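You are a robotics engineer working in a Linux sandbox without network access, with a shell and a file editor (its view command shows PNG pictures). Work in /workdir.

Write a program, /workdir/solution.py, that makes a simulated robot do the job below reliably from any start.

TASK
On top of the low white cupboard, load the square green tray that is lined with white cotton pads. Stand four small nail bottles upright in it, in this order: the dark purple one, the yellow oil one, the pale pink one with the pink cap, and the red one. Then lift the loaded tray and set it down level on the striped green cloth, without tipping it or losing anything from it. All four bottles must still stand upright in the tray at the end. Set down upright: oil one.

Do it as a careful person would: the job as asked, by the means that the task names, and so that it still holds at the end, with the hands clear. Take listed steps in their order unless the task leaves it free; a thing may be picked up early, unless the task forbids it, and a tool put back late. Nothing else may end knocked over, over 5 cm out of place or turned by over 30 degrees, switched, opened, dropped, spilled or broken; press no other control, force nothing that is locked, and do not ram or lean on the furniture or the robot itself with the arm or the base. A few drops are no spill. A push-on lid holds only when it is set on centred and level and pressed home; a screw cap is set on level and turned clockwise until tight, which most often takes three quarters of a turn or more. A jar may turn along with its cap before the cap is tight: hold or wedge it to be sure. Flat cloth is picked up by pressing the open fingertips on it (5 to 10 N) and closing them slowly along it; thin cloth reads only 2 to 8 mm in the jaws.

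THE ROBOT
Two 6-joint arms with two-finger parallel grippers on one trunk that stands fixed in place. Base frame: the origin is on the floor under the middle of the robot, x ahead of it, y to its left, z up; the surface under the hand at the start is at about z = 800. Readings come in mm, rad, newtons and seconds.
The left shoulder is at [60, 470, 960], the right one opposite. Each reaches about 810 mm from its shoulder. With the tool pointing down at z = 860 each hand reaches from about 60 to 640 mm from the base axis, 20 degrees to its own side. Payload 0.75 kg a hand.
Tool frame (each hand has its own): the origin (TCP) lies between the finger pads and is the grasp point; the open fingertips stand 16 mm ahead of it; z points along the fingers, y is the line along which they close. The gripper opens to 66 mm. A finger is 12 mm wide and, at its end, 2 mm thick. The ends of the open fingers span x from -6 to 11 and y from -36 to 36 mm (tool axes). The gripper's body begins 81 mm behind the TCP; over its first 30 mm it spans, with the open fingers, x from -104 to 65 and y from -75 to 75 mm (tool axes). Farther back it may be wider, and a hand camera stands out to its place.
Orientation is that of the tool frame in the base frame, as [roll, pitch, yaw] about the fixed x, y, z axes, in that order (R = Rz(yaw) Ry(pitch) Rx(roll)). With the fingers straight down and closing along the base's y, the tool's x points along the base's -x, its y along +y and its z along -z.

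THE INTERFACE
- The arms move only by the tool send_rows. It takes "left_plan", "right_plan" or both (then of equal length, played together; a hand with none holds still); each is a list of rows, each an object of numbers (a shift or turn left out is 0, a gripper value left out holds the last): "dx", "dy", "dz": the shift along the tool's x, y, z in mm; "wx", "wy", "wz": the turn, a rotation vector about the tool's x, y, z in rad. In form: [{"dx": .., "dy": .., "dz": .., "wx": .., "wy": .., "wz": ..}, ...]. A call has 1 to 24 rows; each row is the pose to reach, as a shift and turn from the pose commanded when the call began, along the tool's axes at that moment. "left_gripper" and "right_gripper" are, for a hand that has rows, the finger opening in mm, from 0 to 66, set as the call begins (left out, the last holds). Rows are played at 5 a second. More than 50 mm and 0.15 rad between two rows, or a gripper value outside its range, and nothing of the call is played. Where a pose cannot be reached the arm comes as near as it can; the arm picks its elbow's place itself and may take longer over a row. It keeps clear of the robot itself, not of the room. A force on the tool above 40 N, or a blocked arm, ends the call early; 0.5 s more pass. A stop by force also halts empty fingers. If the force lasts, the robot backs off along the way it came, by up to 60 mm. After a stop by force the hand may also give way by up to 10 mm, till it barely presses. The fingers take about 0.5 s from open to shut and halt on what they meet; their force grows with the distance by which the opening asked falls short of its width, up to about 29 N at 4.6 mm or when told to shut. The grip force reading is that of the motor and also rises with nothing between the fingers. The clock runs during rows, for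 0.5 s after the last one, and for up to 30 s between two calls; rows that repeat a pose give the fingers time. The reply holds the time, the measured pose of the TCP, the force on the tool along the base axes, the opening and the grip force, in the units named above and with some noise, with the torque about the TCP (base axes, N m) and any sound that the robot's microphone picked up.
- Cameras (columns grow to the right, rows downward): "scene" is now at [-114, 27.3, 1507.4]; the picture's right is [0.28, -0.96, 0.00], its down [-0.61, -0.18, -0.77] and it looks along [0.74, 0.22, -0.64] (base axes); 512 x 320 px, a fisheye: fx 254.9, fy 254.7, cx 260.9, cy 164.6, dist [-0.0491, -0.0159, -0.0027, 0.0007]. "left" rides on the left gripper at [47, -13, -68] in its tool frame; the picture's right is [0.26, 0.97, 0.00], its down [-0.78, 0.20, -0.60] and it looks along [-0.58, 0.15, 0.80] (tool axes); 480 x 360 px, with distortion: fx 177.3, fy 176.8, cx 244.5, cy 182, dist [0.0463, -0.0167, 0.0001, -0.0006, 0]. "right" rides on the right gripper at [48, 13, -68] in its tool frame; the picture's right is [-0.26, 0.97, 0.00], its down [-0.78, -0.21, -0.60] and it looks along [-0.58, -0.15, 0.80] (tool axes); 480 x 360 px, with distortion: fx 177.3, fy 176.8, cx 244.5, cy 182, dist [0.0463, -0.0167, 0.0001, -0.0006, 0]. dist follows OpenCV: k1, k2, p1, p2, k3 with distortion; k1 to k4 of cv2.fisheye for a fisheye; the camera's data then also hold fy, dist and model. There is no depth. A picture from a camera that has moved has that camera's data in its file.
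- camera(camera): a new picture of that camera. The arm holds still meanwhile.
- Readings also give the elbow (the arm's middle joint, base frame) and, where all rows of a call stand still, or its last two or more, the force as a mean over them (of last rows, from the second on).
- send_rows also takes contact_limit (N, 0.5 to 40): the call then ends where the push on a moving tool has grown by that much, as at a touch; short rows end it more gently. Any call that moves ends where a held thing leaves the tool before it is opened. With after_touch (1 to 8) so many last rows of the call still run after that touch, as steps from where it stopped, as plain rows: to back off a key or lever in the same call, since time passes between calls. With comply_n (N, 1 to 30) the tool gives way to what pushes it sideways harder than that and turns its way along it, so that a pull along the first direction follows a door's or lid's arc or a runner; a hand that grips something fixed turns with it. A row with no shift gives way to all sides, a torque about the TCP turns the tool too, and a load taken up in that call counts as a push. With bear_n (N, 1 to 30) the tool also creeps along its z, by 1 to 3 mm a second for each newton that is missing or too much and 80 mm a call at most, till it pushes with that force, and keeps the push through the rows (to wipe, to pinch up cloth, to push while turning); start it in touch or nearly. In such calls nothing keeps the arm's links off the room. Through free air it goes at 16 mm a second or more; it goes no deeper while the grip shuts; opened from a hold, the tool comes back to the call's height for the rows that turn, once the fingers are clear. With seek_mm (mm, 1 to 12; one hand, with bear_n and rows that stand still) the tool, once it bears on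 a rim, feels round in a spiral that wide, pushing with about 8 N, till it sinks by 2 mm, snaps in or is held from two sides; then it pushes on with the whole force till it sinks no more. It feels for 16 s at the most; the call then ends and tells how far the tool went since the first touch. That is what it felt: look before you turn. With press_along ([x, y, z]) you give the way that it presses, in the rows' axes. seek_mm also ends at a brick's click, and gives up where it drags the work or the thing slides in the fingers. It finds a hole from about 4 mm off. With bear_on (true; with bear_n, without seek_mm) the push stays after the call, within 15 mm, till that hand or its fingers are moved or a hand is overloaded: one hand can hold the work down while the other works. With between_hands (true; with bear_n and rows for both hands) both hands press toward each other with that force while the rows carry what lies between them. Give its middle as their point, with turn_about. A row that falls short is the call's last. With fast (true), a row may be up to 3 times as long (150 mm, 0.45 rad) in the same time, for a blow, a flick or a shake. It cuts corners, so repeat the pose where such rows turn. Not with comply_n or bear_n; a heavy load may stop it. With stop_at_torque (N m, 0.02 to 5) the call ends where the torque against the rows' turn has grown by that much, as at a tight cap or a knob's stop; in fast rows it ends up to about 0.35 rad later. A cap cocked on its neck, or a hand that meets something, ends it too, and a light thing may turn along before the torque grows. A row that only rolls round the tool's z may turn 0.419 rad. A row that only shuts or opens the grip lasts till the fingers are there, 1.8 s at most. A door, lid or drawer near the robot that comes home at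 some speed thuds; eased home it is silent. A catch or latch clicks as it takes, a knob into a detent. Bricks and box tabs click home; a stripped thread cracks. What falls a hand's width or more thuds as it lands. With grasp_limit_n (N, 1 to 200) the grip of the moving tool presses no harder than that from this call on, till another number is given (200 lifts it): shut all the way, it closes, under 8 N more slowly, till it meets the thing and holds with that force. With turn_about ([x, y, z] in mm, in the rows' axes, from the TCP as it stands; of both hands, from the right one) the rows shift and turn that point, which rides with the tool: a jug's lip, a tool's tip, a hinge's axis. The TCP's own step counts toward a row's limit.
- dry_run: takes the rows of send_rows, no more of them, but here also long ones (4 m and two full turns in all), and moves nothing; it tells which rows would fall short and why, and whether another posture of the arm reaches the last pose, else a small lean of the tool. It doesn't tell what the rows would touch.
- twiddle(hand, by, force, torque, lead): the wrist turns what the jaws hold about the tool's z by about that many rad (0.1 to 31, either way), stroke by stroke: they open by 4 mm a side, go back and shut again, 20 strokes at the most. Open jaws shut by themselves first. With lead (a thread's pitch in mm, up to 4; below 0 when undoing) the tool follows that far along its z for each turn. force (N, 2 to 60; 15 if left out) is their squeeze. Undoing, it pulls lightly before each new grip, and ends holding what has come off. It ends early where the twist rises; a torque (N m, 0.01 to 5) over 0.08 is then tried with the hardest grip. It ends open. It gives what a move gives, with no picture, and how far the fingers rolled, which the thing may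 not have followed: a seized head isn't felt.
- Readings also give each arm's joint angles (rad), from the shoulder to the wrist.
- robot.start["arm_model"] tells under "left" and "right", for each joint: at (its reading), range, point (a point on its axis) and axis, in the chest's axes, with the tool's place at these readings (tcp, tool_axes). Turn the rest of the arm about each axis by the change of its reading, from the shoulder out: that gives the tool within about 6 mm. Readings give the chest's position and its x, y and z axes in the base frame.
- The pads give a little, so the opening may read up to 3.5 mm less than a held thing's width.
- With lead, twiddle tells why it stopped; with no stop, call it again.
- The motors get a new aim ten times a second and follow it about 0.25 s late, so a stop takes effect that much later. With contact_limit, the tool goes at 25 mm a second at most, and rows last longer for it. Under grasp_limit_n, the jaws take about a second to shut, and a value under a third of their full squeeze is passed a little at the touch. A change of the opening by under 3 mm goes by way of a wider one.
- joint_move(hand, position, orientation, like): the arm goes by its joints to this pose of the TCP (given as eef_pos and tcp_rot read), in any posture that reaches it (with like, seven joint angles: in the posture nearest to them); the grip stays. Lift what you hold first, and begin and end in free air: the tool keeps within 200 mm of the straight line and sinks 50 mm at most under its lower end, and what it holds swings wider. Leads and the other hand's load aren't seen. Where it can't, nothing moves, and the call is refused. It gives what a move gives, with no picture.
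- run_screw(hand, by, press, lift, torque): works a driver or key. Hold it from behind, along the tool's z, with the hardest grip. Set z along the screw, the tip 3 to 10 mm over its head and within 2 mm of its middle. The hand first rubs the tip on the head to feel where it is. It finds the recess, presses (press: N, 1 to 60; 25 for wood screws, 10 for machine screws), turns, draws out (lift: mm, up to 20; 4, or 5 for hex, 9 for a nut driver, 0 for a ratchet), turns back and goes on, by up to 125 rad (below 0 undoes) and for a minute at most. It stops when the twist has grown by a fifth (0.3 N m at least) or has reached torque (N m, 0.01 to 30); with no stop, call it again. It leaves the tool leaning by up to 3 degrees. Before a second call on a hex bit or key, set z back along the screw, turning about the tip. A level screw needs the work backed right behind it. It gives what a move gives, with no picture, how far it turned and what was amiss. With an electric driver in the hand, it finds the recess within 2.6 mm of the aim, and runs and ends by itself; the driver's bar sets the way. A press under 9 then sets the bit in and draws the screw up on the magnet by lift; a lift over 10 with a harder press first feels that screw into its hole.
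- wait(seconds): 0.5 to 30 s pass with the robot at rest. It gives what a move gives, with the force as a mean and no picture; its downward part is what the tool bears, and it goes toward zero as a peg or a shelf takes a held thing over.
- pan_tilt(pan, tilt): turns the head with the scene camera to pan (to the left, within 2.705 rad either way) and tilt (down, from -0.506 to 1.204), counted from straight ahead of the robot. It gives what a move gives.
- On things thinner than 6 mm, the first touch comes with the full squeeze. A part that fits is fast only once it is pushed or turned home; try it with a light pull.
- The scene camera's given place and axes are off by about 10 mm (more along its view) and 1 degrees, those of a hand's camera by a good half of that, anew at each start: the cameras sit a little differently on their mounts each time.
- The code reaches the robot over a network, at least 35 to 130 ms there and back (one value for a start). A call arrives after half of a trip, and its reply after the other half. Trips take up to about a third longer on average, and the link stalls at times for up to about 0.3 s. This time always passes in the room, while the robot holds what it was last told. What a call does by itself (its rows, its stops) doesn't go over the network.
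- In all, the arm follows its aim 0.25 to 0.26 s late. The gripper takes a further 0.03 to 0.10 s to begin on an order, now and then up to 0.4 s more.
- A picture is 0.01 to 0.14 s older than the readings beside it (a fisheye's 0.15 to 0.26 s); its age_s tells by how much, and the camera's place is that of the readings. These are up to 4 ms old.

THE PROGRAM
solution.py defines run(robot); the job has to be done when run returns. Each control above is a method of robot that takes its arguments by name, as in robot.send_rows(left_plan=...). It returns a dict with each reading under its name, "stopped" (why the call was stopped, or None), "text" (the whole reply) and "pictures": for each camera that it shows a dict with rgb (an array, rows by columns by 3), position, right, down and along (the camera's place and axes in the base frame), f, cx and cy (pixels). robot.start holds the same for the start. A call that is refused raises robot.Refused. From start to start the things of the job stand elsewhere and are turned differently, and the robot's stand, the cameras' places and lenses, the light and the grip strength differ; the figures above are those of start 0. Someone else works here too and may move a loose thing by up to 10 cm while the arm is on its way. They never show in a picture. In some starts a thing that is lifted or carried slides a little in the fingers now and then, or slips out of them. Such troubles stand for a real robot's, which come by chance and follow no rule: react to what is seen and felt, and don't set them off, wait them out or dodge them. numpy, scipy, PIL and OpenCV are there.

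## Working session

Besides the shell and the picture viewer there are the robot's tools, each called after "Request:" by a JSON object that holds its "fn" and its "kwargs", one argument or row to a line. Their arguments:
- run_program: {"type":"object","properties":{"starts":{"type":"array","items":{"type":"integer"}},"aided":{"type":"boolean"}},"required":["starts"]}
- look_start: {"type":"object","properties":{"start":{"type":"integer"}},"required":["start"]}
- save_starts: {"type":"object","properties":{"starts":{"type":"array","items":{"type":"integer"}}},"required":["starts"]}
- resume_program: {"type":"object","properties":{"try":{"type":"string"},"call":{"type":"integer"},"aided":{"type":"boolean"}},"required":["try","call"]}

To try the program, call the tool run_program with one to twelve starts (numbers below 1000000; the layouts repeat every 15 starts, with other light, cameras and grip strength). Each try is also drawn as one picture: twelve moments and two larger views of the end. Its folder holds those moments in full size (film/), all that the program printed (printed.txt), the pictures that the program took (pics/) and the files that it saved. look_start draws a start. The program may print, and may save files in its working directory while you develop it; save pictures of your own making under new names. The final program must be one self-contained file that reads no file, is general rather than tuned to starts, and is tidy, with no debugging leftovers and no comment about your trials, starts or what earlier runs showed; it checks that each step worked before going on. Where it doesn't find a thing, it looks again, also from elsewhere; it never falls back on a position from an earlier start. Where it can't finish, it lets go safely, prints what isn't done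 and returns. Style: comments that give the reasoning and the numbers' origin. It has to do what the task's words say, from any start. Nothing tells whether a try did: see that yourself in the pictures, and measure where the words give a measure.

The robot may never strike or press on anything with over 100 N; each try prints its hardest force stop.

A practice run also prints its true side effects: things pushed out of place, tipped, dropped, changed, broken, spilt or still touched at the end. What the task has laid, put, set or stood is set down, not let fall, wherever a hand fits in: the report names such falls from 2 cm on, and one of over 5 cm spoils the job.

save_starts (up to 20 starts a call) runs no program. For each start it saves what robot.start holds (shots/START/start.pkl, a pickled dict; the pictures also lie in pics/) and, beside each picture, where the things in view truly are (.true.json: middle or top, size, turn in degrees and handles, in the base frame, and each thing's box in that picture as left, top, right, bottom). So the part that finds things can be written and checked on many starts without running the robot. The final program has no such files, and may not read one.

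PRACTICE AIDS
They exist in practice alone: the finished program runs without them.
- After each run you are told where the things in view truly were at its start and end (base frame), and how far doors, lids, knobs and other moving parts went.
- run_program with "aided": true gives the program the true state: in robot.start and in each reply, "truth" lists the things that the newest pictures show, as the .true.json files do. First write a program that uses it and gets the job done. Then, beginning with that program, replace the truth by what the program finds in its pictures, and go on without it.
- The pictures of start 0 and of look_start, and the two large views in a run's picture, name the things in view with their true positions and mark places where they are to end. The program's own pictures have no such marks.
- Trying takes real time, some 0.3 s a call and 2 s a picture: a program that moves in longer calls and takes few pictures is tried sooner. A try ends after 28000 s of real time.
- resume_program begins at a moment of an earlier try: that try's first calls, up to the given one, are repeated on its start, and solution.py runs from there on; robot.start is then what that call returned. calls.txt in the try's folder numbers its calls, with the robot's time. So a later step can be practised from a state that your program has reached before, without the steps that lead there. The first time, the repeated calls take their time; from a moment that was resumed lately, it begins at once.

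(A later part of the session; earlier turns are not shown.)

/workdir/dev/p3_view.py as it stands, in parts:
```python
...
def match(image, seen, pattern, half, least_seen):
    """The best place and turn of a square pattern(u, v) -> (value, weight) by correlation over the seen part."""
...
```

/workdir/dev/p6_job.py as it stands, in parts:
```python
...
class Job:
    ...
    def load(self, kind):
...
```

Request:
{"fn": "run_program", "kwargs": {
  "starts": [4,5,6,7,8,9,10,11],
  "aided": true
}}

```text
start 4: the program ran to its end; ended at 280 s after 154 calls; force stops 0; side effects: none; picture: runs/014_start4/film.png
truly, at the start (base frame, mm): plum polish bottle middle [495.0, -90.0, 823.0], turned -90.0 degrees; pad tray top [355.0, -62.0, 804.0], turned -92.0 degrees; cuticle oil bottle middle [495.0, 10.0, 823.0], turned -90.0 degrees; pink gel bottle middle [450.0, 100.0, 823.0], turned -90.0 degrees; red polish bottle middle [340.0, 110.0, 823.0], turned -90.0 degrees; cotton pad tray middle [355.0, -62.0, 806.0], turned -92.0 degrees; small terry cloth middle [377.0, -252.0, 803.0], its own corners [[278.0, -148.0, 803.0], [272.0, -346.0, 803.0], [471.0, -352.0, 803.0], [477.0, -155.0, 803.0]], 100% lying open; red polish brush middle [340.0, 110.0, 841.0], turned -90.0 degrees; spray bottle trigger middle [313.0, 310.0, 1025.0], turned to -0.0 degrees (shut 0.0, open 20.0); pink gel brush middle [450.0, 100.0, 841.0], turned -90.0 degrees; cotton pad middle [328.0, -94.0, 802.0], its own corners [[303.0, -65.0, 802.0], [302.0, -115.0, 802.0], [352.0, -124.0, 802.0], [354.0, -73.0, 802.0]], 100% lying open; cotton pad middle [388.0, -96.0, 802.0], its own corners [[361.0, -69.0, 802.0], [365.0, -120.0, 802.0], [416.0, -123.0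, 802.0], [411.0, -72.0, 802.0]], 100% lying open; plum polish brush middle [495.0, -90.0, 841.0], turned -90.0 degrees; cotton pad middle [330.0, -35.0, 802.0], its own corners [[307.0, -4.0, 802.0], [303.0, -54.0, 802.0], [353.0, -65.0, 802.0], [357.0, -15.0, 802.0]], 100% lying open; spray bottle middle [350.0, 310.0, 935.0], turned 0.0 degrees; cotton pad middle [390.0, -36.0, 802.0], its own corners [[364.0, -8.0, 802.0], [366.0, -59.0, 802.0], [416.0, -64.0, 802.0], [415.0, -14.0, 802.0]], 100% lying open
truly, at the end (base frame, mm): plum polish bottle middle [364.0, -287.0, 831.0], turned -75.0 degrees; pad tray top [382.0, -249.0, 809.0], turned -90.0 degrees; cuticle oil bottle middle [418.0, -279.0, 830.0], turned -88.0 degrees; pink gel bottle middle [419.0, -220.0, 830.0], turned -90.0 degrees; red polish bottle middle [365.0, -209.0, 831.0], turned -96.0 degrees; cotton pad tray middle [382.0, -249.0, 811.0], turned -90.0 degrees; small terry cloth middle [378.0, -252.0, 803.0], its own corners [[279.0, -148.0, 803.0], [273.0, -345.0, 803.0], [471.0, -352.0, 803.0], [477.0, -155.0, 803.0]], 100% lying open; spray bottle trigger middle [313.0, 310.0, 1025.0], turned to -0.0 degrees (shut 0.0, open 20.0); plum polish brush middle [364.0, -287.0, 848.0], turned -75.0 degrees; cuticle oil brush middle [418.0, -279.0, 848.0], turned -88.0 degrees; red polish brush middle [365.0, -209.0, 848.0], turned -96.0 degrees; pink gel brush middle [419.0, -220.0, 848.0], turned -90.0 degrees; spray bottle middle [350.0, 310.0, 935.0], turned 0.0 degrees; cotton pad middle [355.0, -281.0, 807.0], its own corners [[330.0, -253.0, 807.0], [330.0, -303.0, 807.0], [380.0, -310.0, 807.0], [380.0, -259.0, 807.0]], 100% lying open; cotton pad middle [417.0, -281.0, 807.0],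 its own corners [[388.0, -255.0, 807.0], [394.0, -306.0, 807.0], [445.0, -307.0, 807.0], [439.0, -257.0, 807.0]], 100% lying open; cotton pad middle [356.0, -221.0, 807.0], its own corners [[332.0, -191.0, 807.0], [329.0, -241.0, 807.0], [379.0, -252.0, 807.0], [382.0, -201.0, 807.0]], 100% lying open
truly, parts that move: spray bottle trigger turns from 0 (shut) to 20 (open) degrees: -0 at the start, -0 to -0 on the way, -0 at the end; body lotion pump bottle pump slides from 0 (shut) to 13 (open) mm: -0 at the start, -0 to -0 on the way, -0 at the end

start 5: the program ran to its end; ended at 240 s after 139 calls; force stops 0; side effects: red polish tipped; picture: runs/014_start5/film.png
truly, at the start (base frame, mm): plum polish bottle middle [545.0, -90.0, 823.0], turned -90.0 degrees; pad tray top [431.0, -25.0, 804.0], turned -107.0 degrees; cuticle oil bottle middle [545.0, 10.0, 823.0], turned -90.0 degrees; pink gel bottle middle [500.0, 100.0, 823.0], turned -90.0 degrees; red polish bottle middle [390.0, 110.0, 823.0], turned -90.0 degrees; cotton pad tray middle [431.0, -25.0, 806.0], turned -107.0 degrees; small terry cloth middle [427.0, -252.0, 803.0], its own corners [[328.0, -148.0, 803.0], [322.0, -346.0, 803.0], [521.0, -352.0, 803.0], [527.0, -155.0, 803.0]], 100% lying open; spray bottle trigger middle [363.0, 310.0, 1025.0], turned to -0.0 degrees (shut 0.0, open 20.0); red polish brush middle [390.0, 110.0, 841.0], turned -90.0 degrees; spray bottle middle [400.0, 310.0, 935.0], turned 0.0 degrees; pink gel brush middle [500.0, 100.0, 841.0], turned -90.0 degrees; plum polish brush middle [545.0, -90.0, 841.0], turned -90.0 degrees; cotton pad middle [397.0, -50.0, 802.0], its own corners [[380.0, -15.0, 802.0], [367.0, -64.0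, 802.0], [413.0, -84.0, 802.0], [427.0, -35.0, 802.0]], 100% lying open; cotton pad middle [455.0, -66.0, 802.0], its own corners [[435.0, -34.0, 802.0], [426.0, -83.0, 802.0], [475.0, -99.0, 802.0], [483.0, -49.0, 802.0]], 100% lying open; cotton pad middle [414.0, 8.0, 802.0], its own corners [[399.0, 43.0, 802.0], [383.0, -4.0, 802.0], [428.0, -28.0, 802.0], [444.0, 20.0, 802.0]], 100% lying open; cotton pad middle [472.0, -9.0, 802.0], its own corners [[453.0, 25.0, 802.0], [442.0, -25.0, 802.0], [490.0, -43.0, 802.0], [501.0, 6.0, 802.0]], 100% lying open
truly, at the end (base frame, mm): plum polish bottle middle [466.0, -49.0, 825.0], turned -82.0 degrees; pad tray top [431.0, -26.0, 804.0], turned -106.0 degrees; cuticle oil bottle middle [473.0, 2.0, 825.0], turned -72.0 degrees; pink gel bottle middle [394.0, -32.0, 825.0], turned -88.0 degrees; red polish bottle middle [369.0, 69.0, 814.0], turned -31.0 degrees; cotton pad tray middle [431.0, -26.0, 806.0], turned -106.0 degrees; small terry cloth middle [427.0, -252.0, 803.0], its own corners [[328.0, -148.0, 803.0], [322.0, -346.0, 803.0], [521.0, -352.0, 803.0], [527.0, -155.0, 803.0]], 100% lying open; spray bottle middle [400.0, 310.0, 935.0], turned 0.0 degrees; pink gel brush middle [394.0, -32.0, 843.0], turned -88.0 degrees; red polish brush middle [360.0, 54.0, 814.0], turned -31.0 degrees; plum polish brush middle [466.0, -49.0, 843.0], turned -82.0 degrees; cuticle oil brush middle [473.0, 2.0, 843.0], turned -72.0 degrees; cotton pad middle [397.0, -50.0, 802.0], its own corners [[380.0, -15.0, 802.0], [367.0, -64.0, 802.0], [413.0, -84.0, 802.0], [427.0, -36.0, 802.0]], 100% lying open; body lotion pump bottle pump middle [620.0, 320.0, 998.0], slid to -0.0 (shut 0.0, open 13.0); cotton pad middle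 [455.0, -67.0, 802.0], its own corners [[435.0, -34.0, 802.0], [426.0, -84.0, 802.0], [475.0, -99.0, 802.0], [483.0, -49.0, 802.0]], 100% lying open; lid middle [620.0, 190.0, 927.0], turned -90.0 degrees
truly, parts that move: spray bottle trigger turns from 0 (shut) to 20 (open) degrees: -0 at the start, -0 to -0 on the way, -0 at the end; body lotion pump bottle pump slides from 0 (shut) to 13 (open) mm: -0 at the start, -0 to -0 on the way, -0 at the end
Trying again: the right arm was stopped: stopped in row 12 (right hand): the held thing left the tool; the commanded pose is now the measured one.
Trying again: the red bottle lies.
Trying again: the red bottle lies.
Trying again: the red bottle lies.

start 6: the program ran to its end; ended at 279 s after 165 calls; force stops 0; side effects: none; picture: runs/014_start6/film.png
truly, at the start (base frame, mm): plum polish bottle middle [545.0, -90.0, 823.0], turned -90.0 degrees; pad tray top [431.0, -58.0, 804.0], turned 68.0 degrees; cuticle oil bottle middle [545.0, 10.0, 823.0], turned -90.0 degrees; pink gel bottle middle [500.0, 100.0, 823.0], turned -90.0 degrees; red polish bottle middle [390.0, 110.0, 823.0], turned -90.0 degrees; cotton pad tray middle [431.0, -58.0, 806.0], turned 68.0 degrees; small terry cloth middle [427.0, -252.0, 803.0], its own corners [[328.0, -148.0, 803.0], [322.0, -346.0, 803.0], [521.0, -352.0, 803.0], [527.0, -155.0, 803.0]], 100% lying open; spray bottle trigger middle [363.0, 311.0, 1025.0], turned to -0.0 degrees (shut 0.0, open 20.0); red polish brush middle [390.0, 110.0, 841.0], turned -90.0 degrees; spray bottle middle [400.0, 311.0, 935.0], turned 1.0 degrees; cotton pad middle [389.0, -70.0, 802.0], its own corners [[404.0, -106.0, 802.0], [420.0, -58.0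, 802.0], [374.0, -35.0, 802.0], [359.0, -83.0, 802.0]], 100% lying open; pink gel brush middle [500.0, 100.0, 841.0], turned -90.0 degrees; cotton pad middle [445.0, -92.0, 802.0], its own corners [[457.0, -129.0, 802.0], [477.0, -83.0, 802.0], [434.0, -56.0, 802.0], [414.0, -102.0, 802.0]], 100% lying open; cotton pad middle [411.0, -15.0, 802.0], its own corners [[428.0, -49.0, 802.0], [441.0, 0.0, 802.0], [394.0, 20.0, 802.0], [381.0, -29.0, 802.0]], 100% lying open; plum polish brush middle [545.0, -90.0, 841.0], turned -90.0 degrees; cotton pad middle [467.0, -37.0, 802.0], its own corners [[481.0, -73.0, 802.0], [499.0, -25.0, 802.0], [454.0, -1.0, 802.0], [436.0, -48.0, 802.0]], 100% lying open
truly, at the end (base frame, mm): plum polish bottle middle [465.0, -262.0, 830.0], turned -63.0 degrees; pad tray top [427.0, -247.0, 809.0], turned 89.0 degrees; cuticle oil bottle middle [458.0, -213.0, 831.0], turned -53.0 degrees; pink gel bottle middle [388.0, -265.0, 831.0], turned -67.0 degrees; red polish bottle middle [395.0, -211.0, 830.0], turned -77.0 degrees; cotton pad tray middle [427.0, -247.0, 811.0], turned 89.0 degrees; small terry cloth middle [428.0, -252.0, 803.0], its own corners [[328.0, -149.0, 803.0], [323.0, -346.0, 803.0], [521.0, -352.0, 803.0], [526.0, -155.0, 803.0]], 100% lying open; spray bottle trigger middle [363.0, 311.0, 1025.0], turned to -0.0 degrees (shut 0.0, open 20.0); pink gel brush middle [388.0, -265.0, 848.0], turned -67.0 degrees; plum polish brush middle [465.0, -262.0, 848.0], turned -63.0 degrees; red polish brush middle [395.0, -211.0, 848.0], turned -77.0 degrees; cuticle oil brush middle [458.0, -213.0, 848.0], turned -53.0 degrees; cotton pad middle [393.0, -276.0, 807.0], its own corners [[420.0, -303.0, 807.0], [416.0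, -252.0, 807.0], [365.0, -249.0, 807.0], [370.0, -300.0, 807.0]], 100% lying open; spray bottle middle [400.0, 311.0, 935.0], turned 1.0 degrees; cotton pad middle [453.0, -275.0, 807.0], its own corners [[477.0, -304.0, 807.0], [479.0, -254.0, 807.0], [429.0, -245.0, 807.0], [427.0, -295.0, 807.0]], 100% lying open; cotton pad middle [393.0, -215.0, 807.0], its own corners [[421.0, -241.0, 807.0], [415.0, -191.0, 807.0], [365.0, -189.0, 807.0], [370.0, -240.0, 807.0]], 100% lying open
truly, parts that move: spray bottle trigger turns from 0 (shut) to 20 (open) degrees: -0 at the start, -0 to -0 on the way, -0 at the end; body lotion pump bottle pump slides from 0 (shut) to 13 (open) mm: -0 at the start, -0 to -0 on the way, -0 at the end

start 7: the program ran to its end; ended at 289 s after 153 calls; force stops 0; side effects: none; picture: runs/014_start7/film.png
truly, at the start (base frame, mm): plum polish bottle middle [595.0, -140.0, 823.0], turned -90.0 degrees; pad tray top [477.0, -70.0, 804.0], turned 128.0 degrees; cuticle oil bottle middle [595.0, -40.0, 823.0], turned -90.0 degrees; pink gel bottle middle [550.0, 50.0, 823.0], turned -90.0 degrees; red polish bottle middle [440.0, 60.0, 823.0], turned -90.0 degrees; cotton pad tray middle [477.0, -70.0, 806.0], turned 128.0 degrees; small terry cloth middle [477.0, -302.0, 803.0], its own corners [[378.0, -198.0, 803.0], [372.0, -396.0, 803.0], [571.0, -402.0, 803.0], [577.0, -205.0, 803.0]], 100% lying open; spray bottle trigger middle [413.0, 260.0, 1025.0], turned to -0.0 degrees (shut 0.0, open 20.0); red polish brush middle [440.0, 60.0, 841.0], turned -90.0 degrees; spray bottle middle [450.0, 260.0, 935.0], turned 0.0 degrees; pink gel brush middle [550.0, 50.0, 841.0], turned -90.0 degrees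; cotton pad middle [477.0, -28.0, 802.0], its own corners [[514.0, -35.0, 802.0], [483.0, 5.0, 802.0], [439.0, -21.0, 802.0], [471.0, -61.0, 802.0]], 100% lying open; cotton pad middle [429.0, -66.0, 802.0], its own corners [[468.0, -68.0, 802.0], [432.0, -33.0, 802.0], [391.0, -63.0, 802.0], [427.0, -99.0, 802.0]], 100% lying open; cotton pad middle [467.0, -113.0, 802.0], its own corners [[505.0, -117.0, 802.0], [471.0, -80.0, 802.0], [429.0, -108.0, 802.0], [463.0, -145.0, 802.0]], 100% lying open; cuticle oil brush middle [595.0, -40.0, 841.0], turned -90.0 degrees; cotton pad middle [514.0, -75.0, 802.0], its own corners [[551.0, -83.0, 802.0], [522.0, -43.0, 802.0], [477.0, -66.0, 802.0], [506.0, -107.0, 802.0]], 100% lying open
truly, at the end (base frame, mm): plum polish bottle middle [474.0, -336.0, 830.0], turned -101.0 degrees; pad tray top [481.0, -297.0, 809.0], turned 104.0 degrees; cuticle oil bottle middle [523.0, -318.0, 830.0], turned -111.0 degrees; pink gel bottle middle [456.0, -259.0, 830.0], turned -113.0 degrees; red polish bottle middle [510.0, -257.0, 830.0], turned -122.0 degrees; cotton pad tray middle [481.0, -297.0, 811.0], turned 104.0 degrees; small terry cloth middle [477.0, -302.0, 803.0], its own corners [[378.0, -198.0, 803.0], [372.0, -396.0, 803.0], [571.0, -402.0, 803.0], [576.0, -205.0, 803.0]], 100% lying open; spray bottle trigger middle [413.0, 260.0, 1025.0], turned to -0.0 degrees (shut 0.0, open 20.0); plum polish brush middle [474.0, -336.0, 848.0], turned -101.0 degrees; pink gel brush middle [456.0, -259.0, 848.0], turned -113.0 degrees; cuticle oil brush middle [523.0, -318.0, 848.0], turned -111.0 degrees; red polish brush middle [510.0, -257.0, 848.0], turned -122.0 degrees; cotton pad middle [451.0, -331.0, 807.0],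 its own corners [[482.0, -351.0, 807.0], [468.0, -303.0, 807.0], [420.0, -310.0, 807.0], [433.0, -358.0, 807.0]], 100% lying open; spray bottle middle [450.0, 260.0, 935.0], turned 0.0 degrees; cotton pad middle [439.0, -272.0, 807.0], its own corners [[473.0, -291.0, 807.0], [456.0, -244.0, 807.0], [407.0, -253.0, 807.0], [423.0, -301.0, 807.0]], 100% lying open; cotton pad middle [511.0, -317.0, 807.0], its own corners [[542.0, -341.0, 807.0], [532.0, -291.0, 807.0], [481.0, -294.0, 807.0], [491.0, -343.0, 807.0]], 100% lying open
truly, parts that move: spray bottle trigger turns from 0 (shut) to 20 (open) degrees: -0 at the start, -0 to -0 on the way, -0 at the end; body lotion pump bottle pump slides from 0 (shut) to 13 (open) mm: -0 at the start, -0 to -0 on the way, -0 at the end

start 8: the program ran to its end; ended at 291 s after 160 calls; force stops 0; side effects: none; picture: runs/014_start8/film.png
truly, at the start (base frame, mm): plum polish bottle middle [545.0, -90.0, 823.0], turned -90.0 degrees; pad tray top [408.0, -24.0, 804.0], turned -110.0 degrees; cuticle oil bottle middle [545.0, 10.0, 823.0], turned -90.0 degrees; pink gel bottle middle [500.0, 100.0, 823.0], turned -90.0 degrees; red polish bottle middle [390.0, 110.0, 823.0], turned -90.0 degrees; cotton pad tray middle [408.0, -24.0, 806.0], turned -110.0 degrees; small terry cloth middle [427.0, -252.0, 803.0], its own corners [[328.0, -148.0, 803.0], [322.0, -346.0, 803.0], [521.0, -352.0, 803.0], [527.0, -155.0, 803.0]], 100% lying open; spray bottle trigger middle [363.0, 310.0, 1025.0], turned to -0.0 degrees (shut 0.0, open 20.0); red polish brush middle [390.0, 110.0, 841.0], turned -90.0 degrees; cotton pad middle [429.0, -67.0, 802.0], its own corners [[411.0, -33.0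, 802.0], [399.0, -82.0, 802.0], [447.0, -101.0, 802.0], [458.0, -51.0, 802.0]], 100% lying open; plum polish brush middle [545.0, -90.0, 841.0], turned -90.0 degrees; cotton pad middle [372.0, -46.0, 802.0], its own corners [[358.0, -11.0, 802.0], [341.0, -58.0, 802.0], [386.0, -82.0, 802.0], [403.0, -34.0, 802.0]], 100% lying open; cotton pad middle [450.0, -11.0, 802.0], its own corners [[434.0, 24.0, 802.0], [419.0, -24.0, 802.0], [465.0, -45.0, 802.0], [480.0, 3.0, 802.0]], 100% lying open; cotton pad middle [393.0, 10.0, 802.0], its own corners [[381.0, 46.0, 802.0], [361.0, 0.0, 802.0], [405.0, -26.0, 802.0], [424.0, 20.0, 802.0]], 100% lying open; spray bottle middle [400.0, 310.0, 935.0], turned 0.0 degrees; pink gel brush middle [500.0, 100.0, 841.0], turned -90.0 degrees
truly, at the end (base frame, mm): plum polish bottle middle [392.0, -262.0, 830.0], turned -57.0 degrees; pad tray top [429.0, -246.0, 809.0], turned -90.0 degrees; cuticle oil bottle middle [399.0, -212.0, 830.0], turned -58.0 degrees; pink gel bottle middle [471.0, -265.0, 830.0], turned -75.0 degrees; red polish bottle middle [461.0, -211.0, 830.0], turned -80.0 degrees; cotton pad tray middle [429.0, -246.0, 811.0], turned -90.0 degrees; small terry cloth middle [427.0, -252.0, 803.0], its own corners [[328.0, -148.0, 803.0], [322.0, -346.0, 803.0], [521.0, -352.0, 803.0], [527.0, -155.0, 803.0]], 100% lying open; spray bottle trigger middle [363.0, 310.0, 1025.0], turned to -0.0 degrees (shut 0.0, open 20.0); plum polish brush middle [392.0, -262.0, 848.0], turned -57.0 degrees; cuticle oil brush middle [399.0, -212.0, 848.0], turned -58.0 degrees; pink gel brush middle [472.0, -265.0, 848.0], turned -75.0 degrees; red polish brush middle [462.0, -211.0, 848.0], turned -80.0 degrees; spray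 bottle middle [400.0, 310.0, 935.0], turned 0.0 degrees; cotton pad middle [405.0, -281.0, 807.0], its own corners [[379.0, -254.0, 807.0], [381.0, -304.0, 807.0], [430.0, -307.0, 807.0], [429.0, -258.0, 807.0]], 100% lying open; cotton pad middle [403.0, -221.0, 807.0], its own corners [[379.0, -191.0, 807.0], [377.0, -242.0, 807.0], [427.0, -251.0, 807.0], [429.0, -200.0, 807.0]], 100% lying open; cotton pad middle [464.0, -280.0, 807.0], its own corners [[435.0, -254.0, 807.0], [441.0, -304.0, 807.0], [492.0, -305.0, 807.0], [486.0, -255.0, 807.0]], 100% lying open
truly, parts that move: spray bottle trigger turns from 0 (shut) to 20 (open) degrees: -0 at the start, -0 to -0 on the way, -0 at the end; body lotion pump bottle pump slides from 0 (shut) to 13 (open) mm: -0 at the start, -0 to -0 on the way, -0 at the end

start 9: the program ran to its end; ended at 296 s after 171 calls; force stops 0; side effects: none; picture: runs/014_start9/film.png
truly, at the start (base frame, mm): plum polish bottle middle [495.0, -140.0, 823.0], turned -90.0 degrees; pad tray top [364.0, -69.0, 804.0], turned -74.0 degrees; pink gel bottle middle [450.0, 50.0, 823.0], turned -90.0 degrees; red polish bottle middle [340.0, 60.0, 823.0], turned -90.0 degrees; cotton pad tray middle [364.0, -69.0, 806.0], turned -74.0 degrees; small terry cloth middle [377.0, -302.0, 803.0], its own corners [[278.0, -198.0, 803.0], [272.0, -396.0, 803.0], [471.0, -402.0, 803.0], [477.0, -205.0, 803.0]], 100% lying open; spray bottle trigger middle [313.0, 260.0, 1025.0], turned to -0.0 degrees (shut 0.0, open 20.0); red polish brush middle [340.0, 60.0, 841.0], turned -90.0 degrees; spray bottle middle [350.0, 260.0, 935.0], turned 0.0 degrees; pink gel brush middle [450.0, 50.0, 841.0], turned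 -90.0 degrees; cotton pad middle [332.0, -51.0, 802.0], its own corners [[300.0, -29.0, 802.0], [312.0, -78.0, 802.0], [363.0, -73.0, 802.0], [351.0, -24.0, 802.0]], 100% lying open; cotton pad middle [390.0, -34.0, 802.0], its own corners [[356.0, -15.0, 802.0], [373.0, -63.0, 802.0], [423.0, -52.0, 802.0], [406.0, -5.0, 802.0]], 100% lying open; cuticle oil brush middle [495.0, -40.0, 841.0], turned -90.0 degrees; lid middle [570.0, 140.0, 927.0], turned -90.0 degrees; cotton pad middle [349.0, -108.0, 802.0], its own corners [[316.0, -88.0, 802.0], [331.0, -136.0, 802.0], [381.0, -128.0, 802.0], [366.0, -80.0, 802.0]], 100% lying open; cotton pad middle [406.0, -91.0, 802.0], its own corners [[372.0, -74.0, 802.0], [391.0, -120.0, 802.0], [441.0, -108.0, 802.0], [421.0, -61.0, 802.0]], 100% lying open
truly, at the end (base frame, mm): plum polish bottle middle [345.0, -261.0, 830.0], turned -85.0 degrees; pad tray top [374.0, -295.0, 809.0], turned -90.0 degrees; cuticle oil bottle middle [338.0, -313.0, 830.0], turned -92.0 degrees; pink gel bottle middle [414.0, -314.0, 830.0], turned -111.0 degrees; red polish bottle middle [408.0, -260.0, 830.0], turned -101.0 degrees; cotton pad tray middle [374.0, -295.0, 811.0], turned -90.0 degrees; small terry cloth middle [378.0, -302.0, 803.0], its own corners [[278.0, -198.0, 803.0], [272.0, -396.0, 803.0], [471.0, -402.0, 803.0], [477.0, -205.0, 803.0]], 100% lying open; spray bottle trigger middle [313.0, 260.0, 1025.0], turned to -0.0 degrees (shut 0.0, open 20.0); cuticle oil brush middle [338.0, -313.0, 848.0], turned -92.0 degrees; plum polish brush middle [345.0, -261.0, 848.0], turned -85.0 degrees; spray bottle middle [350.0, 260.0, 935.0], turned 0.0 degrees; pink gel brush middle [414.0, -314.0, 848.0], turned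 -111.0 degrees; red polish brush middle [408.0, -260.0, 848.0], turned -101.0 degrees; cotton pad middle [350.0, -330.0, 807.0], its own corners [[324.0, -302.0, 807.0], [326.0, -352.0, 807.0], [375.0, -356.0, 807.0], [374.0, -308.0, 807.0]], 100% lying open; cotton pad middle [349.0, -269.0, 807.0], its own corners [[324.0, -240.0, 807.0], [323.0, -290.0, 807.0], [373.0, -299.0, 807.0], [374.0, -248.0, 807.0]], 100% lying open; cotton pad middle [410.0, -328.0, 807.0], its own corners [[381.0, -302.0, 807.0], [387.0, -352.0, 807.0], [438.0, -354.0, 807.0], [432.0, -303.0, 807.0]], 100% lying open
truly, parts that move: spray bottle trigger turns from 0 (shut) to 20 (open) degrees: -0 at the start, -0 to -0 on the way, -0 at the end; body lotion pump bottle pump slides from 0 (shut) to 13 (open) mm: -0 at the start, -0 to -0 on the way, -0 at the end

start 10: the program ran to its end; ended at 277 s after 155 calls; force stops 0; side effects: none; picture: runs/014_start10/film.png
truly, at the start (base frame, mm): plum polish bottle middle [545.0, -90.0, 823.0], turned -90.0 degrees; pad tray top [434.0, -56.0, 804.0], turned 168.0 degrees; cuticle oil bottle middle [545.0, 10.0, 823.0], turned -90.0 degrees; pink gel bottle middle [500.0, 100.0, 823.0], turned -90.0 degrees; red polish bottle middle [390.0, 110.0, 823.0], turned -90.0 degrees; cotton pad tray middle [434.0, -56.0, 806.0], turned 168.0 degrees; small terry cloth middle [427.0, -252.0, 803.0], its own corners [[328.0, -148.0, 803.0], [322.0, -346.0, 803.0], [521.0, -352.0, 803.0], [527.0, -155.0, 803.0]], 100% lying open; spray bottle trigger middle [363.0, 310.0, 1025.0], turned to -0.0 degrees (shut 0.0, open 20.0); red polish brush middle [390.0, 110.0, 841.0], turned -90.0 degrees; pink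 gel brush middle [500.0, 100.0, 841.0], turned -90.0 degrees; cotton pad middle [395.0, -83.0, 802.0], its own corners [[426.0, -60.0, 802.0], [376.0, -56.0, 802.0], [364.0, -105.0, 802.0], [414.0, -110.0, 802.0]], 100% lying open; spray bottle middle [400.0, 310.0, 935.0], turned 0.0 degrees; cotton pad middle [407.0, -24.0, 802.0], its own corners [[440.0, -5.0, 802.0], [391.0, 5.0, 802.0], [374.0, -43.0, 802.0], [423.0, -53.0, 802.0]], 100% lying open; cotton pad middle [453.0, -95.0, 802.0], its own corners [[485.0, -75.0, 802.0], [435.0, -67.0, 802.0], [421.0, -116.0, 802.0], [471.0, -123.0, 802.0]], 100% lying open; plum polish brush middle [545.0, -90.0, 841.0], turned -90.0 degrees; cotton pad middle [465.0, -36.0, 802.0], its own corners [[500.0, -19.0, 802.0], [451.0, -6.0, 802.0], [431.0, -53.0, 802.0], [480.0, -66.0, 802.0]], 100% lying open
truly, at the end (base frame, mm): plum polish bottle middle [473.0, -259.0, 830.0], turned -75.0 degrees; pad tray top [431.0, -246.0, 809.0], turned -179.0 degrees; cuticle oil bottle middle [464.0, -209.0, 830.0], turned -45.0 degrees; pink gel bottle middle [395.0, -261.0, 830.0], turned -78.0 degrees; red polish bottle middle [400.0, -212.0, 830.0], turned -85.0 degrees; cotton pad tray middle [431.0, -246.0, 811.0], turned -179.0 degrees; small terry cloth middle [428.0, -252.0, 803.0], its own corners [[328.0, -148.0, 803.0], [322.0, -346.0, 803.0], [521.0, -352.0, 803.0], [527.0, -155.0, 803.0]], 100% lying open; pink gel brush middle [394.0, -260.0, 848.0], turned -78.0 degrees; red polish brush middle [400.0, -212.0, 848.0], turned -85.0 degrees; plum polish brush middle [473.0, -259.0, 848.0], turned -75.0 degrees; cuticle oil brush middle [464.0, -209.0, 848.0], turned -45.0 degrees; cotton pad middle [400.0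, -282.0, 807.0], its own corners [[425.0, -253.0, 807.0], [375.0, -260.0, 807.0], [374.0, -310.0, 807.0], [425.0, -304.0, 807.0]], 100% lying open; spray bottle middle [400.0, 310.0, 935.0], turned 0.0 degrees; cotton pad middle [398.0, -222.0, 807.0], its own corners [[426.0, -195.0, 807.0], [375.0, -197.0, 807.0], [370.0, -247.0, 807.0], [420.0, -246.0, 807.0]], 100% lying open; cotton pad middle [459.0, -281.0, 807.0], its own corners [[486.0, -254.0, 807.0], [436.0, -258.0, 807.0], [433.0, -307.0, 807.0], [483.0, -304.0, 807.0]], 100% lying open; cotton pad middle [457.0, -220.0, 807.0], its own corners [[487.0, -195.0, 807.0], [436.0, -194.0, 807.0], [428.0, -245.0, 807.0], [479.0, -245.0, 807.0]], 100% lying open
truly, parts that move: spray bottle trigger turns from 0 (shut) to 20 (open) degrees: -0 at the start, -0 to -0 on the way, -0 at the end; body lotion pump bottle pump slides from 0 (shut) to 13 (open) mm: -0 at the start, -0 to -0 on the way, -0 at the end

start 11: the program ran to its end; ended at 279 s after 158 calls; force stops 0; side effects: none; picture: runs/014_start11/film.png
truly, at the start (base frame, mm): plum polish bottle middle [545.0, -90.0, 823.0], turned -90.0 degrees; pad tray top [436.0, -75.0, 804.0], turned -1.0 degrees; cuticle oil bottle middle [545.0, 10.0, 823.0], turned -90.0 degrees; pink gel bottle middle [500.0, 100.0, 823.0], turned -90.0 degrees; red polish bottle middle [390.0, 110.0, 823.0], turned -90.0 degrees; cotton pad tray middle [436.0, -75.0, 806.0], turned -1.0 degrees; small terry cloth middle [427.0, -252.0, 803.0], its own corners [[328.0, -148.0, 803.0], [322.0, -346.0, 803.0], [521.0, -352.0, 803.0], [527.0, -155.0, 803.0]], 100% lying open; red polish brush middle [390.0, 110.0, 841.0], turned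 -90.0 degrees; spray bottle trigger middle [363.0, 310.0, 1025.0], turned to -0.0 degrees (shut 0.0, open 20.0); pink gel brush middle [500.0, 100.0, 841.0], turned -90.0 degrees; cotton pad middle [409.0, -101.0, 802.0], its own corners [[379.0, -125.0, 802.0], [429.0, -127.0, 802.0], [439.0, -77.0, 802.0], [389.0, -75.0, 802.0]], 100% lying open; cotton pad middle [410.0, -40.0, 802.0], its own corners [[382.0, -67.0, 802.0], [432.0, -64.0, 802.0], [437.0, -14.0, 802.0], [386.0, -17.0, 802.0]], 100% lying open; cotton pad middle [469.0, -101.0, 802.0], its own corners [[440.0, -127.0, 802.0], [491.0, -126.0, 802.0], [498.0, -76.0, 802.0], [447.0, -76.0, 802.0]], 100% lying open; spray bottle middle [400.0, 310.0, 935.0], turned 0.0 degrees; cuticle oil brush middle [545.0, 10.0, 841.0], turned -90.0 degrees; plum polish brush middle [545.0, -90.0, 841.0], turned -90.0 degrees
truly, at the end (base frame, mm): plum polish bottle middle [387.0, -262.0, 831.0], turned -82.0 degrees; pad tray top [427.0, -248.0, 809.0], turned -4.0 degrees; cuticle oil bottle middle [465.0, -265.0, 831.0], turned -94.0 degrees; pink gel bottle middle [463.0, -215.0, 830.0], turned -142.0 degrees; red polish bottle middle [399.0, -210.0, 831.0], turned -102.0 degrees; cotton pad tray middle [427.0, -248.0, 811.0], turned -4.0 degrees; small terry cloth middle [427.0, -252.0, 803.0], its own corners [[328.0, -148.0, 803.0], [322.0, -345.0, 803.0], [521.0, -352.0, 803.0], [526.0, -155.0, 803.0]], 100% lying open; plum polish brush middle [387.0, -262.0, 848.0], turned -82.0 degrees; red polish brush middle [399.0, -210.0, 848.0], turned -102.0 degrees; cuticle oil brush middle [465.0, -265.0, 848.0], turned -94.0 degrees; pink gel brush middle [463.0, -215.0, 848.0], turned -142.0 degrees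; spray bottle middle [400.0, 310.0, 935.0], turned 0.0 degrees; cotton pad middle [398.0, -273.0, 807.0], its own corners [[367.0, -295.0, 807.0], [417.0, -300.0, 807.0], [429.0, -250.0, 807.0], [378.0, -246.0, 807.0]], 100% lying open; cotton pad middle [401.0, -212.0, 807.0], its own corners [[373.0, -237.0, 807.0], [423.0, -237.0, 807.0], [430.0, -187.0, 807.0], [379.0, -187.0, 807.0]], 100% lying open; cotton pad middle [458.0, -276.0, 807.0], its own corners [[428.0, -300.0, 807.0], [478.0, -302.0, 807.0], [488.0, -252.0, 807.0], [437.0, -250.0, 807.0]], 100% lying open; cotton pad middle [461.0, -215.0, 807.0], its own corners [[433.0, -242.0, 807.0], [484.0, -239.0, 807.0], [488.0, -189.0, 807.0], [438.0, -191.0, 807.0]], 100% lying open
truly, parts that move: spray bottle trigger turns from 0 (shut) to 20 (open) degrees: -0 at the start, -0 to -0 on the way, -0 at the end; body lotion pump bottle pump slides from 0 (shut) to 13 (open) mm: -0 at the start, -0 to -0 on the way, -0 at the end
```

```bash
cd /workdir/dev
cat > events.py <<'E'
"""short digest of runs: mishaps, moves of things that aren't held, slides"""
import pickle,sys,glob,re,numpy as np
N={'plum polish bottle':'plum','cuticle oil bottle':'oil','pink gel bottle':'pink','red polish bottle':'red','cotton pad tray':'tray','small terry cloth':'cloth'}
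for d in sorted(sum([glob.glob(f'/workdir/runs/{a}*') for a in sys.argv[1:]],[]),key=lambda d:(d.split('/')[-1][:3],int(d.split('start')[1]))):
    st,L=pickle.load(open(d+'/log.pkl','rb'));last={};out=[];w=66;heldsince=-1
    for i,(n,a,r) in enumerate([(0,0,st)]+L):
        w=r.get('right_grip_width',w)
        if w<25:heldsince=i
        t=r.get('truth') or []
        for x in (t['things'] if isinstance(t,dict) else t):
            k=N.get(x['name'])
            if not k:continue
            c=np.array(x['centre'])
            if k in last:
                j,c0=last[k];m=np.linalg.norm(c-c0)
                if m>3.5 and heldsince<j:out.append(f'{k} moved {np.round(c-c0).astype(int).tolist()} @{j}-{i}')
            last[k]=i,c
    tr=open(d+'/trace.txt').read();prev=None
    for l in tr.split('\n'):
        m=re.match(r'(\d+) \S+ (pick|in_hand) (\w+) tool \((.*?)\) err \((.*?)\) tilt (\S+) true \((.*?)\) tilt (\d+)',l)
        if m:
            t=np.array(eval(m[4]))
            if m[2]=='in_hand' and (np.linalg.norm(t-prev)>3.5 or int(m[8])>3):out.append(f'slide {m[3]} @{m[1]} {np.round(t-prev).tolist()} tilt {m[6]}/{m[8]} z{eval(m[7])[2]-800:.0f}')
            prev=t
        if 'MISHAP' in l or 'Error' in l:out.append(l[:130])
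    tips=re.findall(r'pinch tip \(.*?,.*?,(.*?)\)',tr);tilts=re.findall(r'tray_in_hand .*? tilt (\d+)',tr)
    print(d.split('/')[-1],re.findall('RESULT (.*)',tr),len(L),'tip',*tips,'tilts',*tilts,'|','; '.join(out))
E
python events.py 013 014; grep -A12 "load pink" ../runs/014_start5/trace.txt | cut -c1-220
```

```text
013_start2 ['True'] 166 tip 3.5 tilts 1 1 1 | 
013_start3 ['True'] 167 tip 3.0 tilts 1 4 1 | 
014_start4 ['True'] 154 tip 0.3 tilts 2 2 0 | slide pink @88 [-2.0, 5.0, 1.0] tilt 7.8/0 z26
014_start5 ['False'] 139 tip tilts | slide pink @98 [-3.0, 8.0, 1.0] tilt 9.6/1 z24; 116 carry MISHAP the right arm was stopped: stopped in row 12 (right hand): the held thing left the tool; the commanded pose is no; 125 pick MISHAP the red bottle lies; 132 pick MISHAP the red bottle lies; 139 pick MISHAP the red bottle lies
014_start6 ['True'] 165 tip 3.3 tilts 1 1 1 | 
014_start7 ['True'] 153 tip 4.4 tilts 1 2 0 | 
014_start8 ['True'] 160 tip 2.8 tilts 1 1 1 | slide pink @93 [-1.0, 4.0, 0.0] tilt 6.0/1 z25; slide pink @97 [-0.0, 2.0, 0.0] tilt 2.6/5 z24
014_start9 ['True'] 171 tip 3.0 tilts 1 1 1 | slide pink @102 [-3.0, 2.0, 1.0] tilt 4.0/1 z21; slide pink @105 [-0.0, 1.0, 0.0] tilt 0.1/5 z21
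014_start10 ['True'] 155 tip 3.1 tilts 1 1 1 | slide purple @57 [4.0, -0.0, 0.0] tilt 3.3/2 z19
014_start11 ['True'] 158 tip 1.5 tilts 1 1 1 | 
105 179s load pink in tray (-17.9,34.3,2.0) err (-0.9,-3.6,0.0) true (394.0,-32.0,802.0) tilt 0 yaw -88.0 tray (0.1,-3.3,0.0) true (431.0,-25.0,800.0) tilt 0 yaw -107.0
112 189s pick red tool (37.0,0.0,64.0) err (-0.1,-4.7,0.4) tilt 0.3 true (390.0,110.0,800.0) tilt 1 yaw -90.0 w 16.5
114 191s in_hand red tool (35.9,0.6,63.8) err (-0.5,-3.6,0.3) tilt 0.8 true (391.0,109.0,822.0) tilt 0 yaw -90.0 w 16.5
116 carry MISHAP the right arm was stopped: stopped in row 12 (right hand): the held thing left the tool; the commanded pose is now the measured one
118 199s free_hand
125 211s survey tray (0.1,-2.1,0.0) cloth (2.0,-3.0,0.0) (-0.1,-3.7,-0.4) (1.7,-2.9,-0.5) (-0.3,-2.4,-0.5) (12.8,18.7,21.4) 3 False true (431.0,-26.0,800.0) tilt 0 yaw -106.0
125 pick MISHAP the red bottle lies
125 211s free_hand
132 227s survey tray (0.1,-2.4,0.0) cloth (2.0,0.0,0.0) (0.3,-4.0,-1.0) (1.8,-3.3,-0.9) (-0.3,-2.4,-0.6) (12.8,18.6,21.7) 3 False true (431.0,-26.0,800.0) tilt 0 yaw -106.0
132 pick MISHAP the red bottle lies
132 227s free_hand
139 240s survey tray (0.0,-2.1,0.0) cloth (2.0,0.0,0.0) (0.4,-3.7,-1.0) (1.7,-2.9,-0.7) (-0.3,-2.5,-0.8) (12.7,18.8,22.4) 3 False true (431.0,-26.0,800.0) tilt 0 yaw -106.0
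139 pick MISHAP the red bottle lies
```

View /workdir/runs/014_start5/film.png

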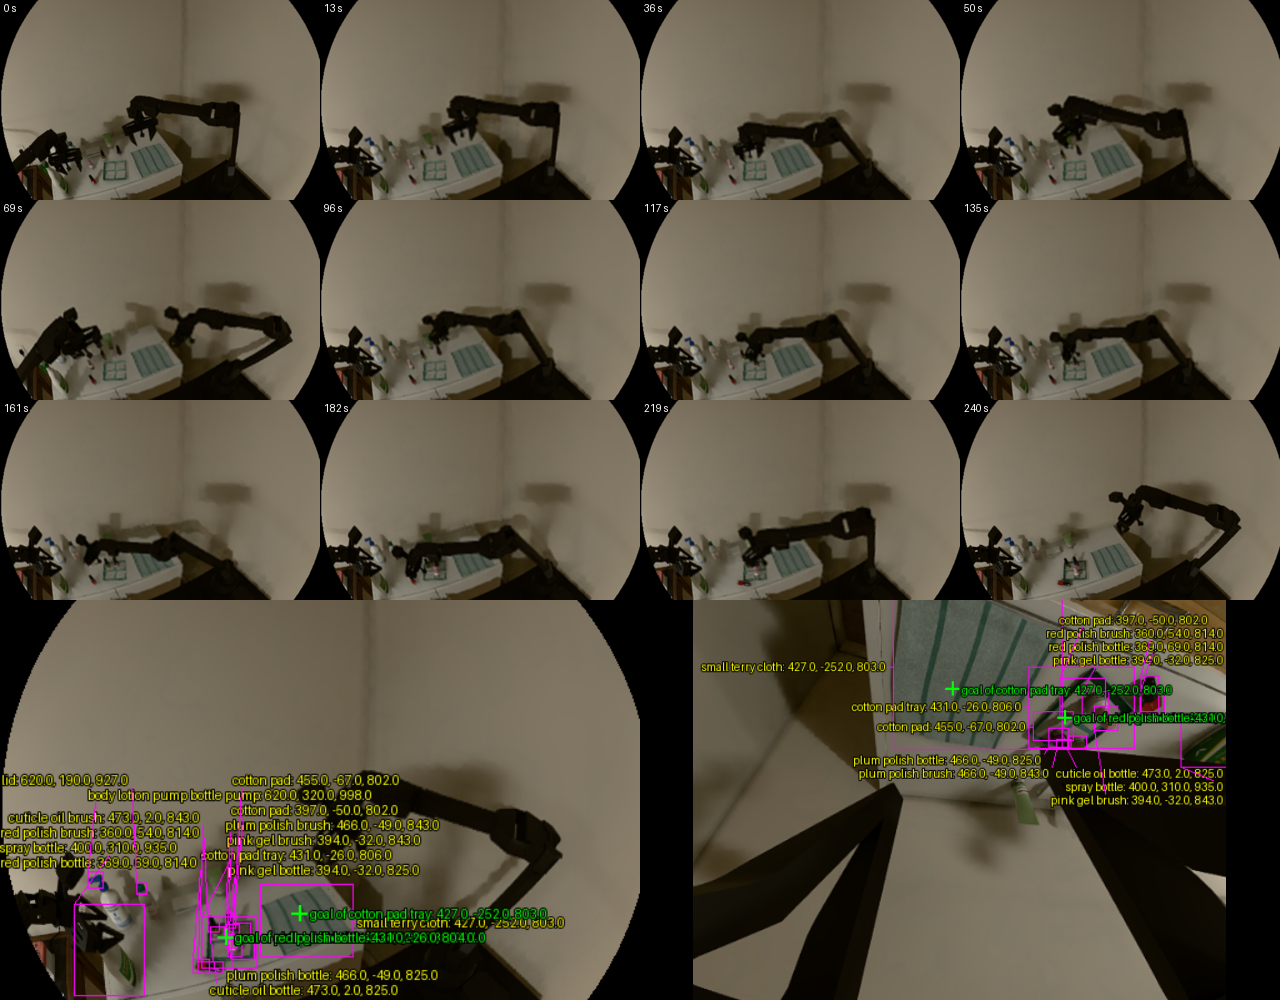

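```bash
cd /workdir/dev; cat > calls.py <<'E'
import pickle,sys,numpy as np
st,L=pickle.load(open(f'/workdir/runs/{sys.argv[1]}/log.pkl','rb'));names=sys.argv[4:]
for i in range(int(sys.argv[2]),min(int(sys.argv[3]),len(L))+1):
    n,a,r=L[i-1];t=r.get('truth') or [];t=t['things'] if isinstance(t,dict) else t
    tt=[(x['name'].split()[0],[int(v) for v in x['centre']],x.get('tilt')) for x in t if any(k in x['name'] for k in names) and 'brush' not in x['name']]
    if 'right_plan' in a:
        P=a['right_plan'];print(i,len(P),'rows',np.round([P[-1][k] for k in('dx','dy','dz')]),r['clock'],r['right_eef_pos'],r['right_force'],r['right_grip_width'],r['right_finger_force'],(r['stopped'] or '')[:60],*tt)
    else: print(i,n,a.get('camera','left'),*tt)
E
python calls.py 014_start5 111 119 red; python - <<'E'
import pickle
st,L=pickle.load(open(f'/workdir/runs/014_start5/log.pkl','rb'))
print(L[115][2]['text'][:700]); print([round((p['dx']**2+p['dy']**2+p['dz']**2)**.5) for p in L[115][1]['right_plan']])
E
```

```text
111 camera right ('red', [390, 110, 823], 0)
112 4 rows [0. 0. 0.] 188.6 [389.4, 107.9, 873.8] [7.4, 11.3, 0.3] 16.5 32.5  ('red', [390, 110, 823], 1)
113 10 rows [-13.   0. -20.] 191.2 [389.8, 107.7, 895.0] [-8.5, -13.6, -5.9] 16.5 33.0  ('red', [391, 109, 845], 0)
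114 camera right ('red', [391, 109, 845], 0)
115 camera left ('red', [391, 109, 845], 0)
116 17 rows [ 58. -66. -34.] 195.8 [407.7, 41.3, 904.9] [-11.6, -17.7, -1.1] 0.0 21.2 stopped in row 12 (right hand): the held thing left the tool ('red', [369, 69, 814], 92)
117 3 rows [0. 0. 0.] 197.1 [407.7, 41.7, 905.0] [-10.8, -16.9, -1.2] 31.9 0.1  ('red', [369, 69, 814], 92)
118 7 rows [-14.   1. -21.] 199.1 [406.5, 44.4, 917.4] [4.0, 6.6, -0.7] 31.9 0.1  ('red', [369, 69, 814], 92)
119 camera left ('red', [369, 69, 814], 92)
clock: 195.8
left_eef_pos: [289.2, 191.1, 1125.5]
left_tcp_rot: [-3.136, 0.714, 2.178]
left_force: [0.0, 0.0, -0.5]
left_moment: [-0.02, -0.01, -0.04]
left_grip_width: 66.1
left_finger_force: 0.1
left_joint angles: [0.833, -0.422, 0.0, 1.93, 0.113, 0.927, -0.168]
left_elbow: [13.9, 521.2, 1257.8]
right_eef_pos: [407.7, 41.3, 904.9]
right_tcp_rot: [3.108, 0.529, -2.201]
right_force: [-11.6, -17.7, -1.1]
right_moment: [0.22, -0.31, 0.0]
right_grip_width: 0.0
right_finger_force: 21.2
right_joint angles: [0.967, 0.654, 0.0, 1.203, 0.028, 0.757, 0.0]
right_elbow: [189.8, -281.0, 1161.9]
right joints allow a turn about the tool's z of: [2.967, -2.967]
chest position: [0.0, -0.0, 959.9]
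chest axes:
[13, 16, 17, 20, 26, 34, 44, 55, 65, 75, 84, 90, 94, 95, 95, 95, 94]
```

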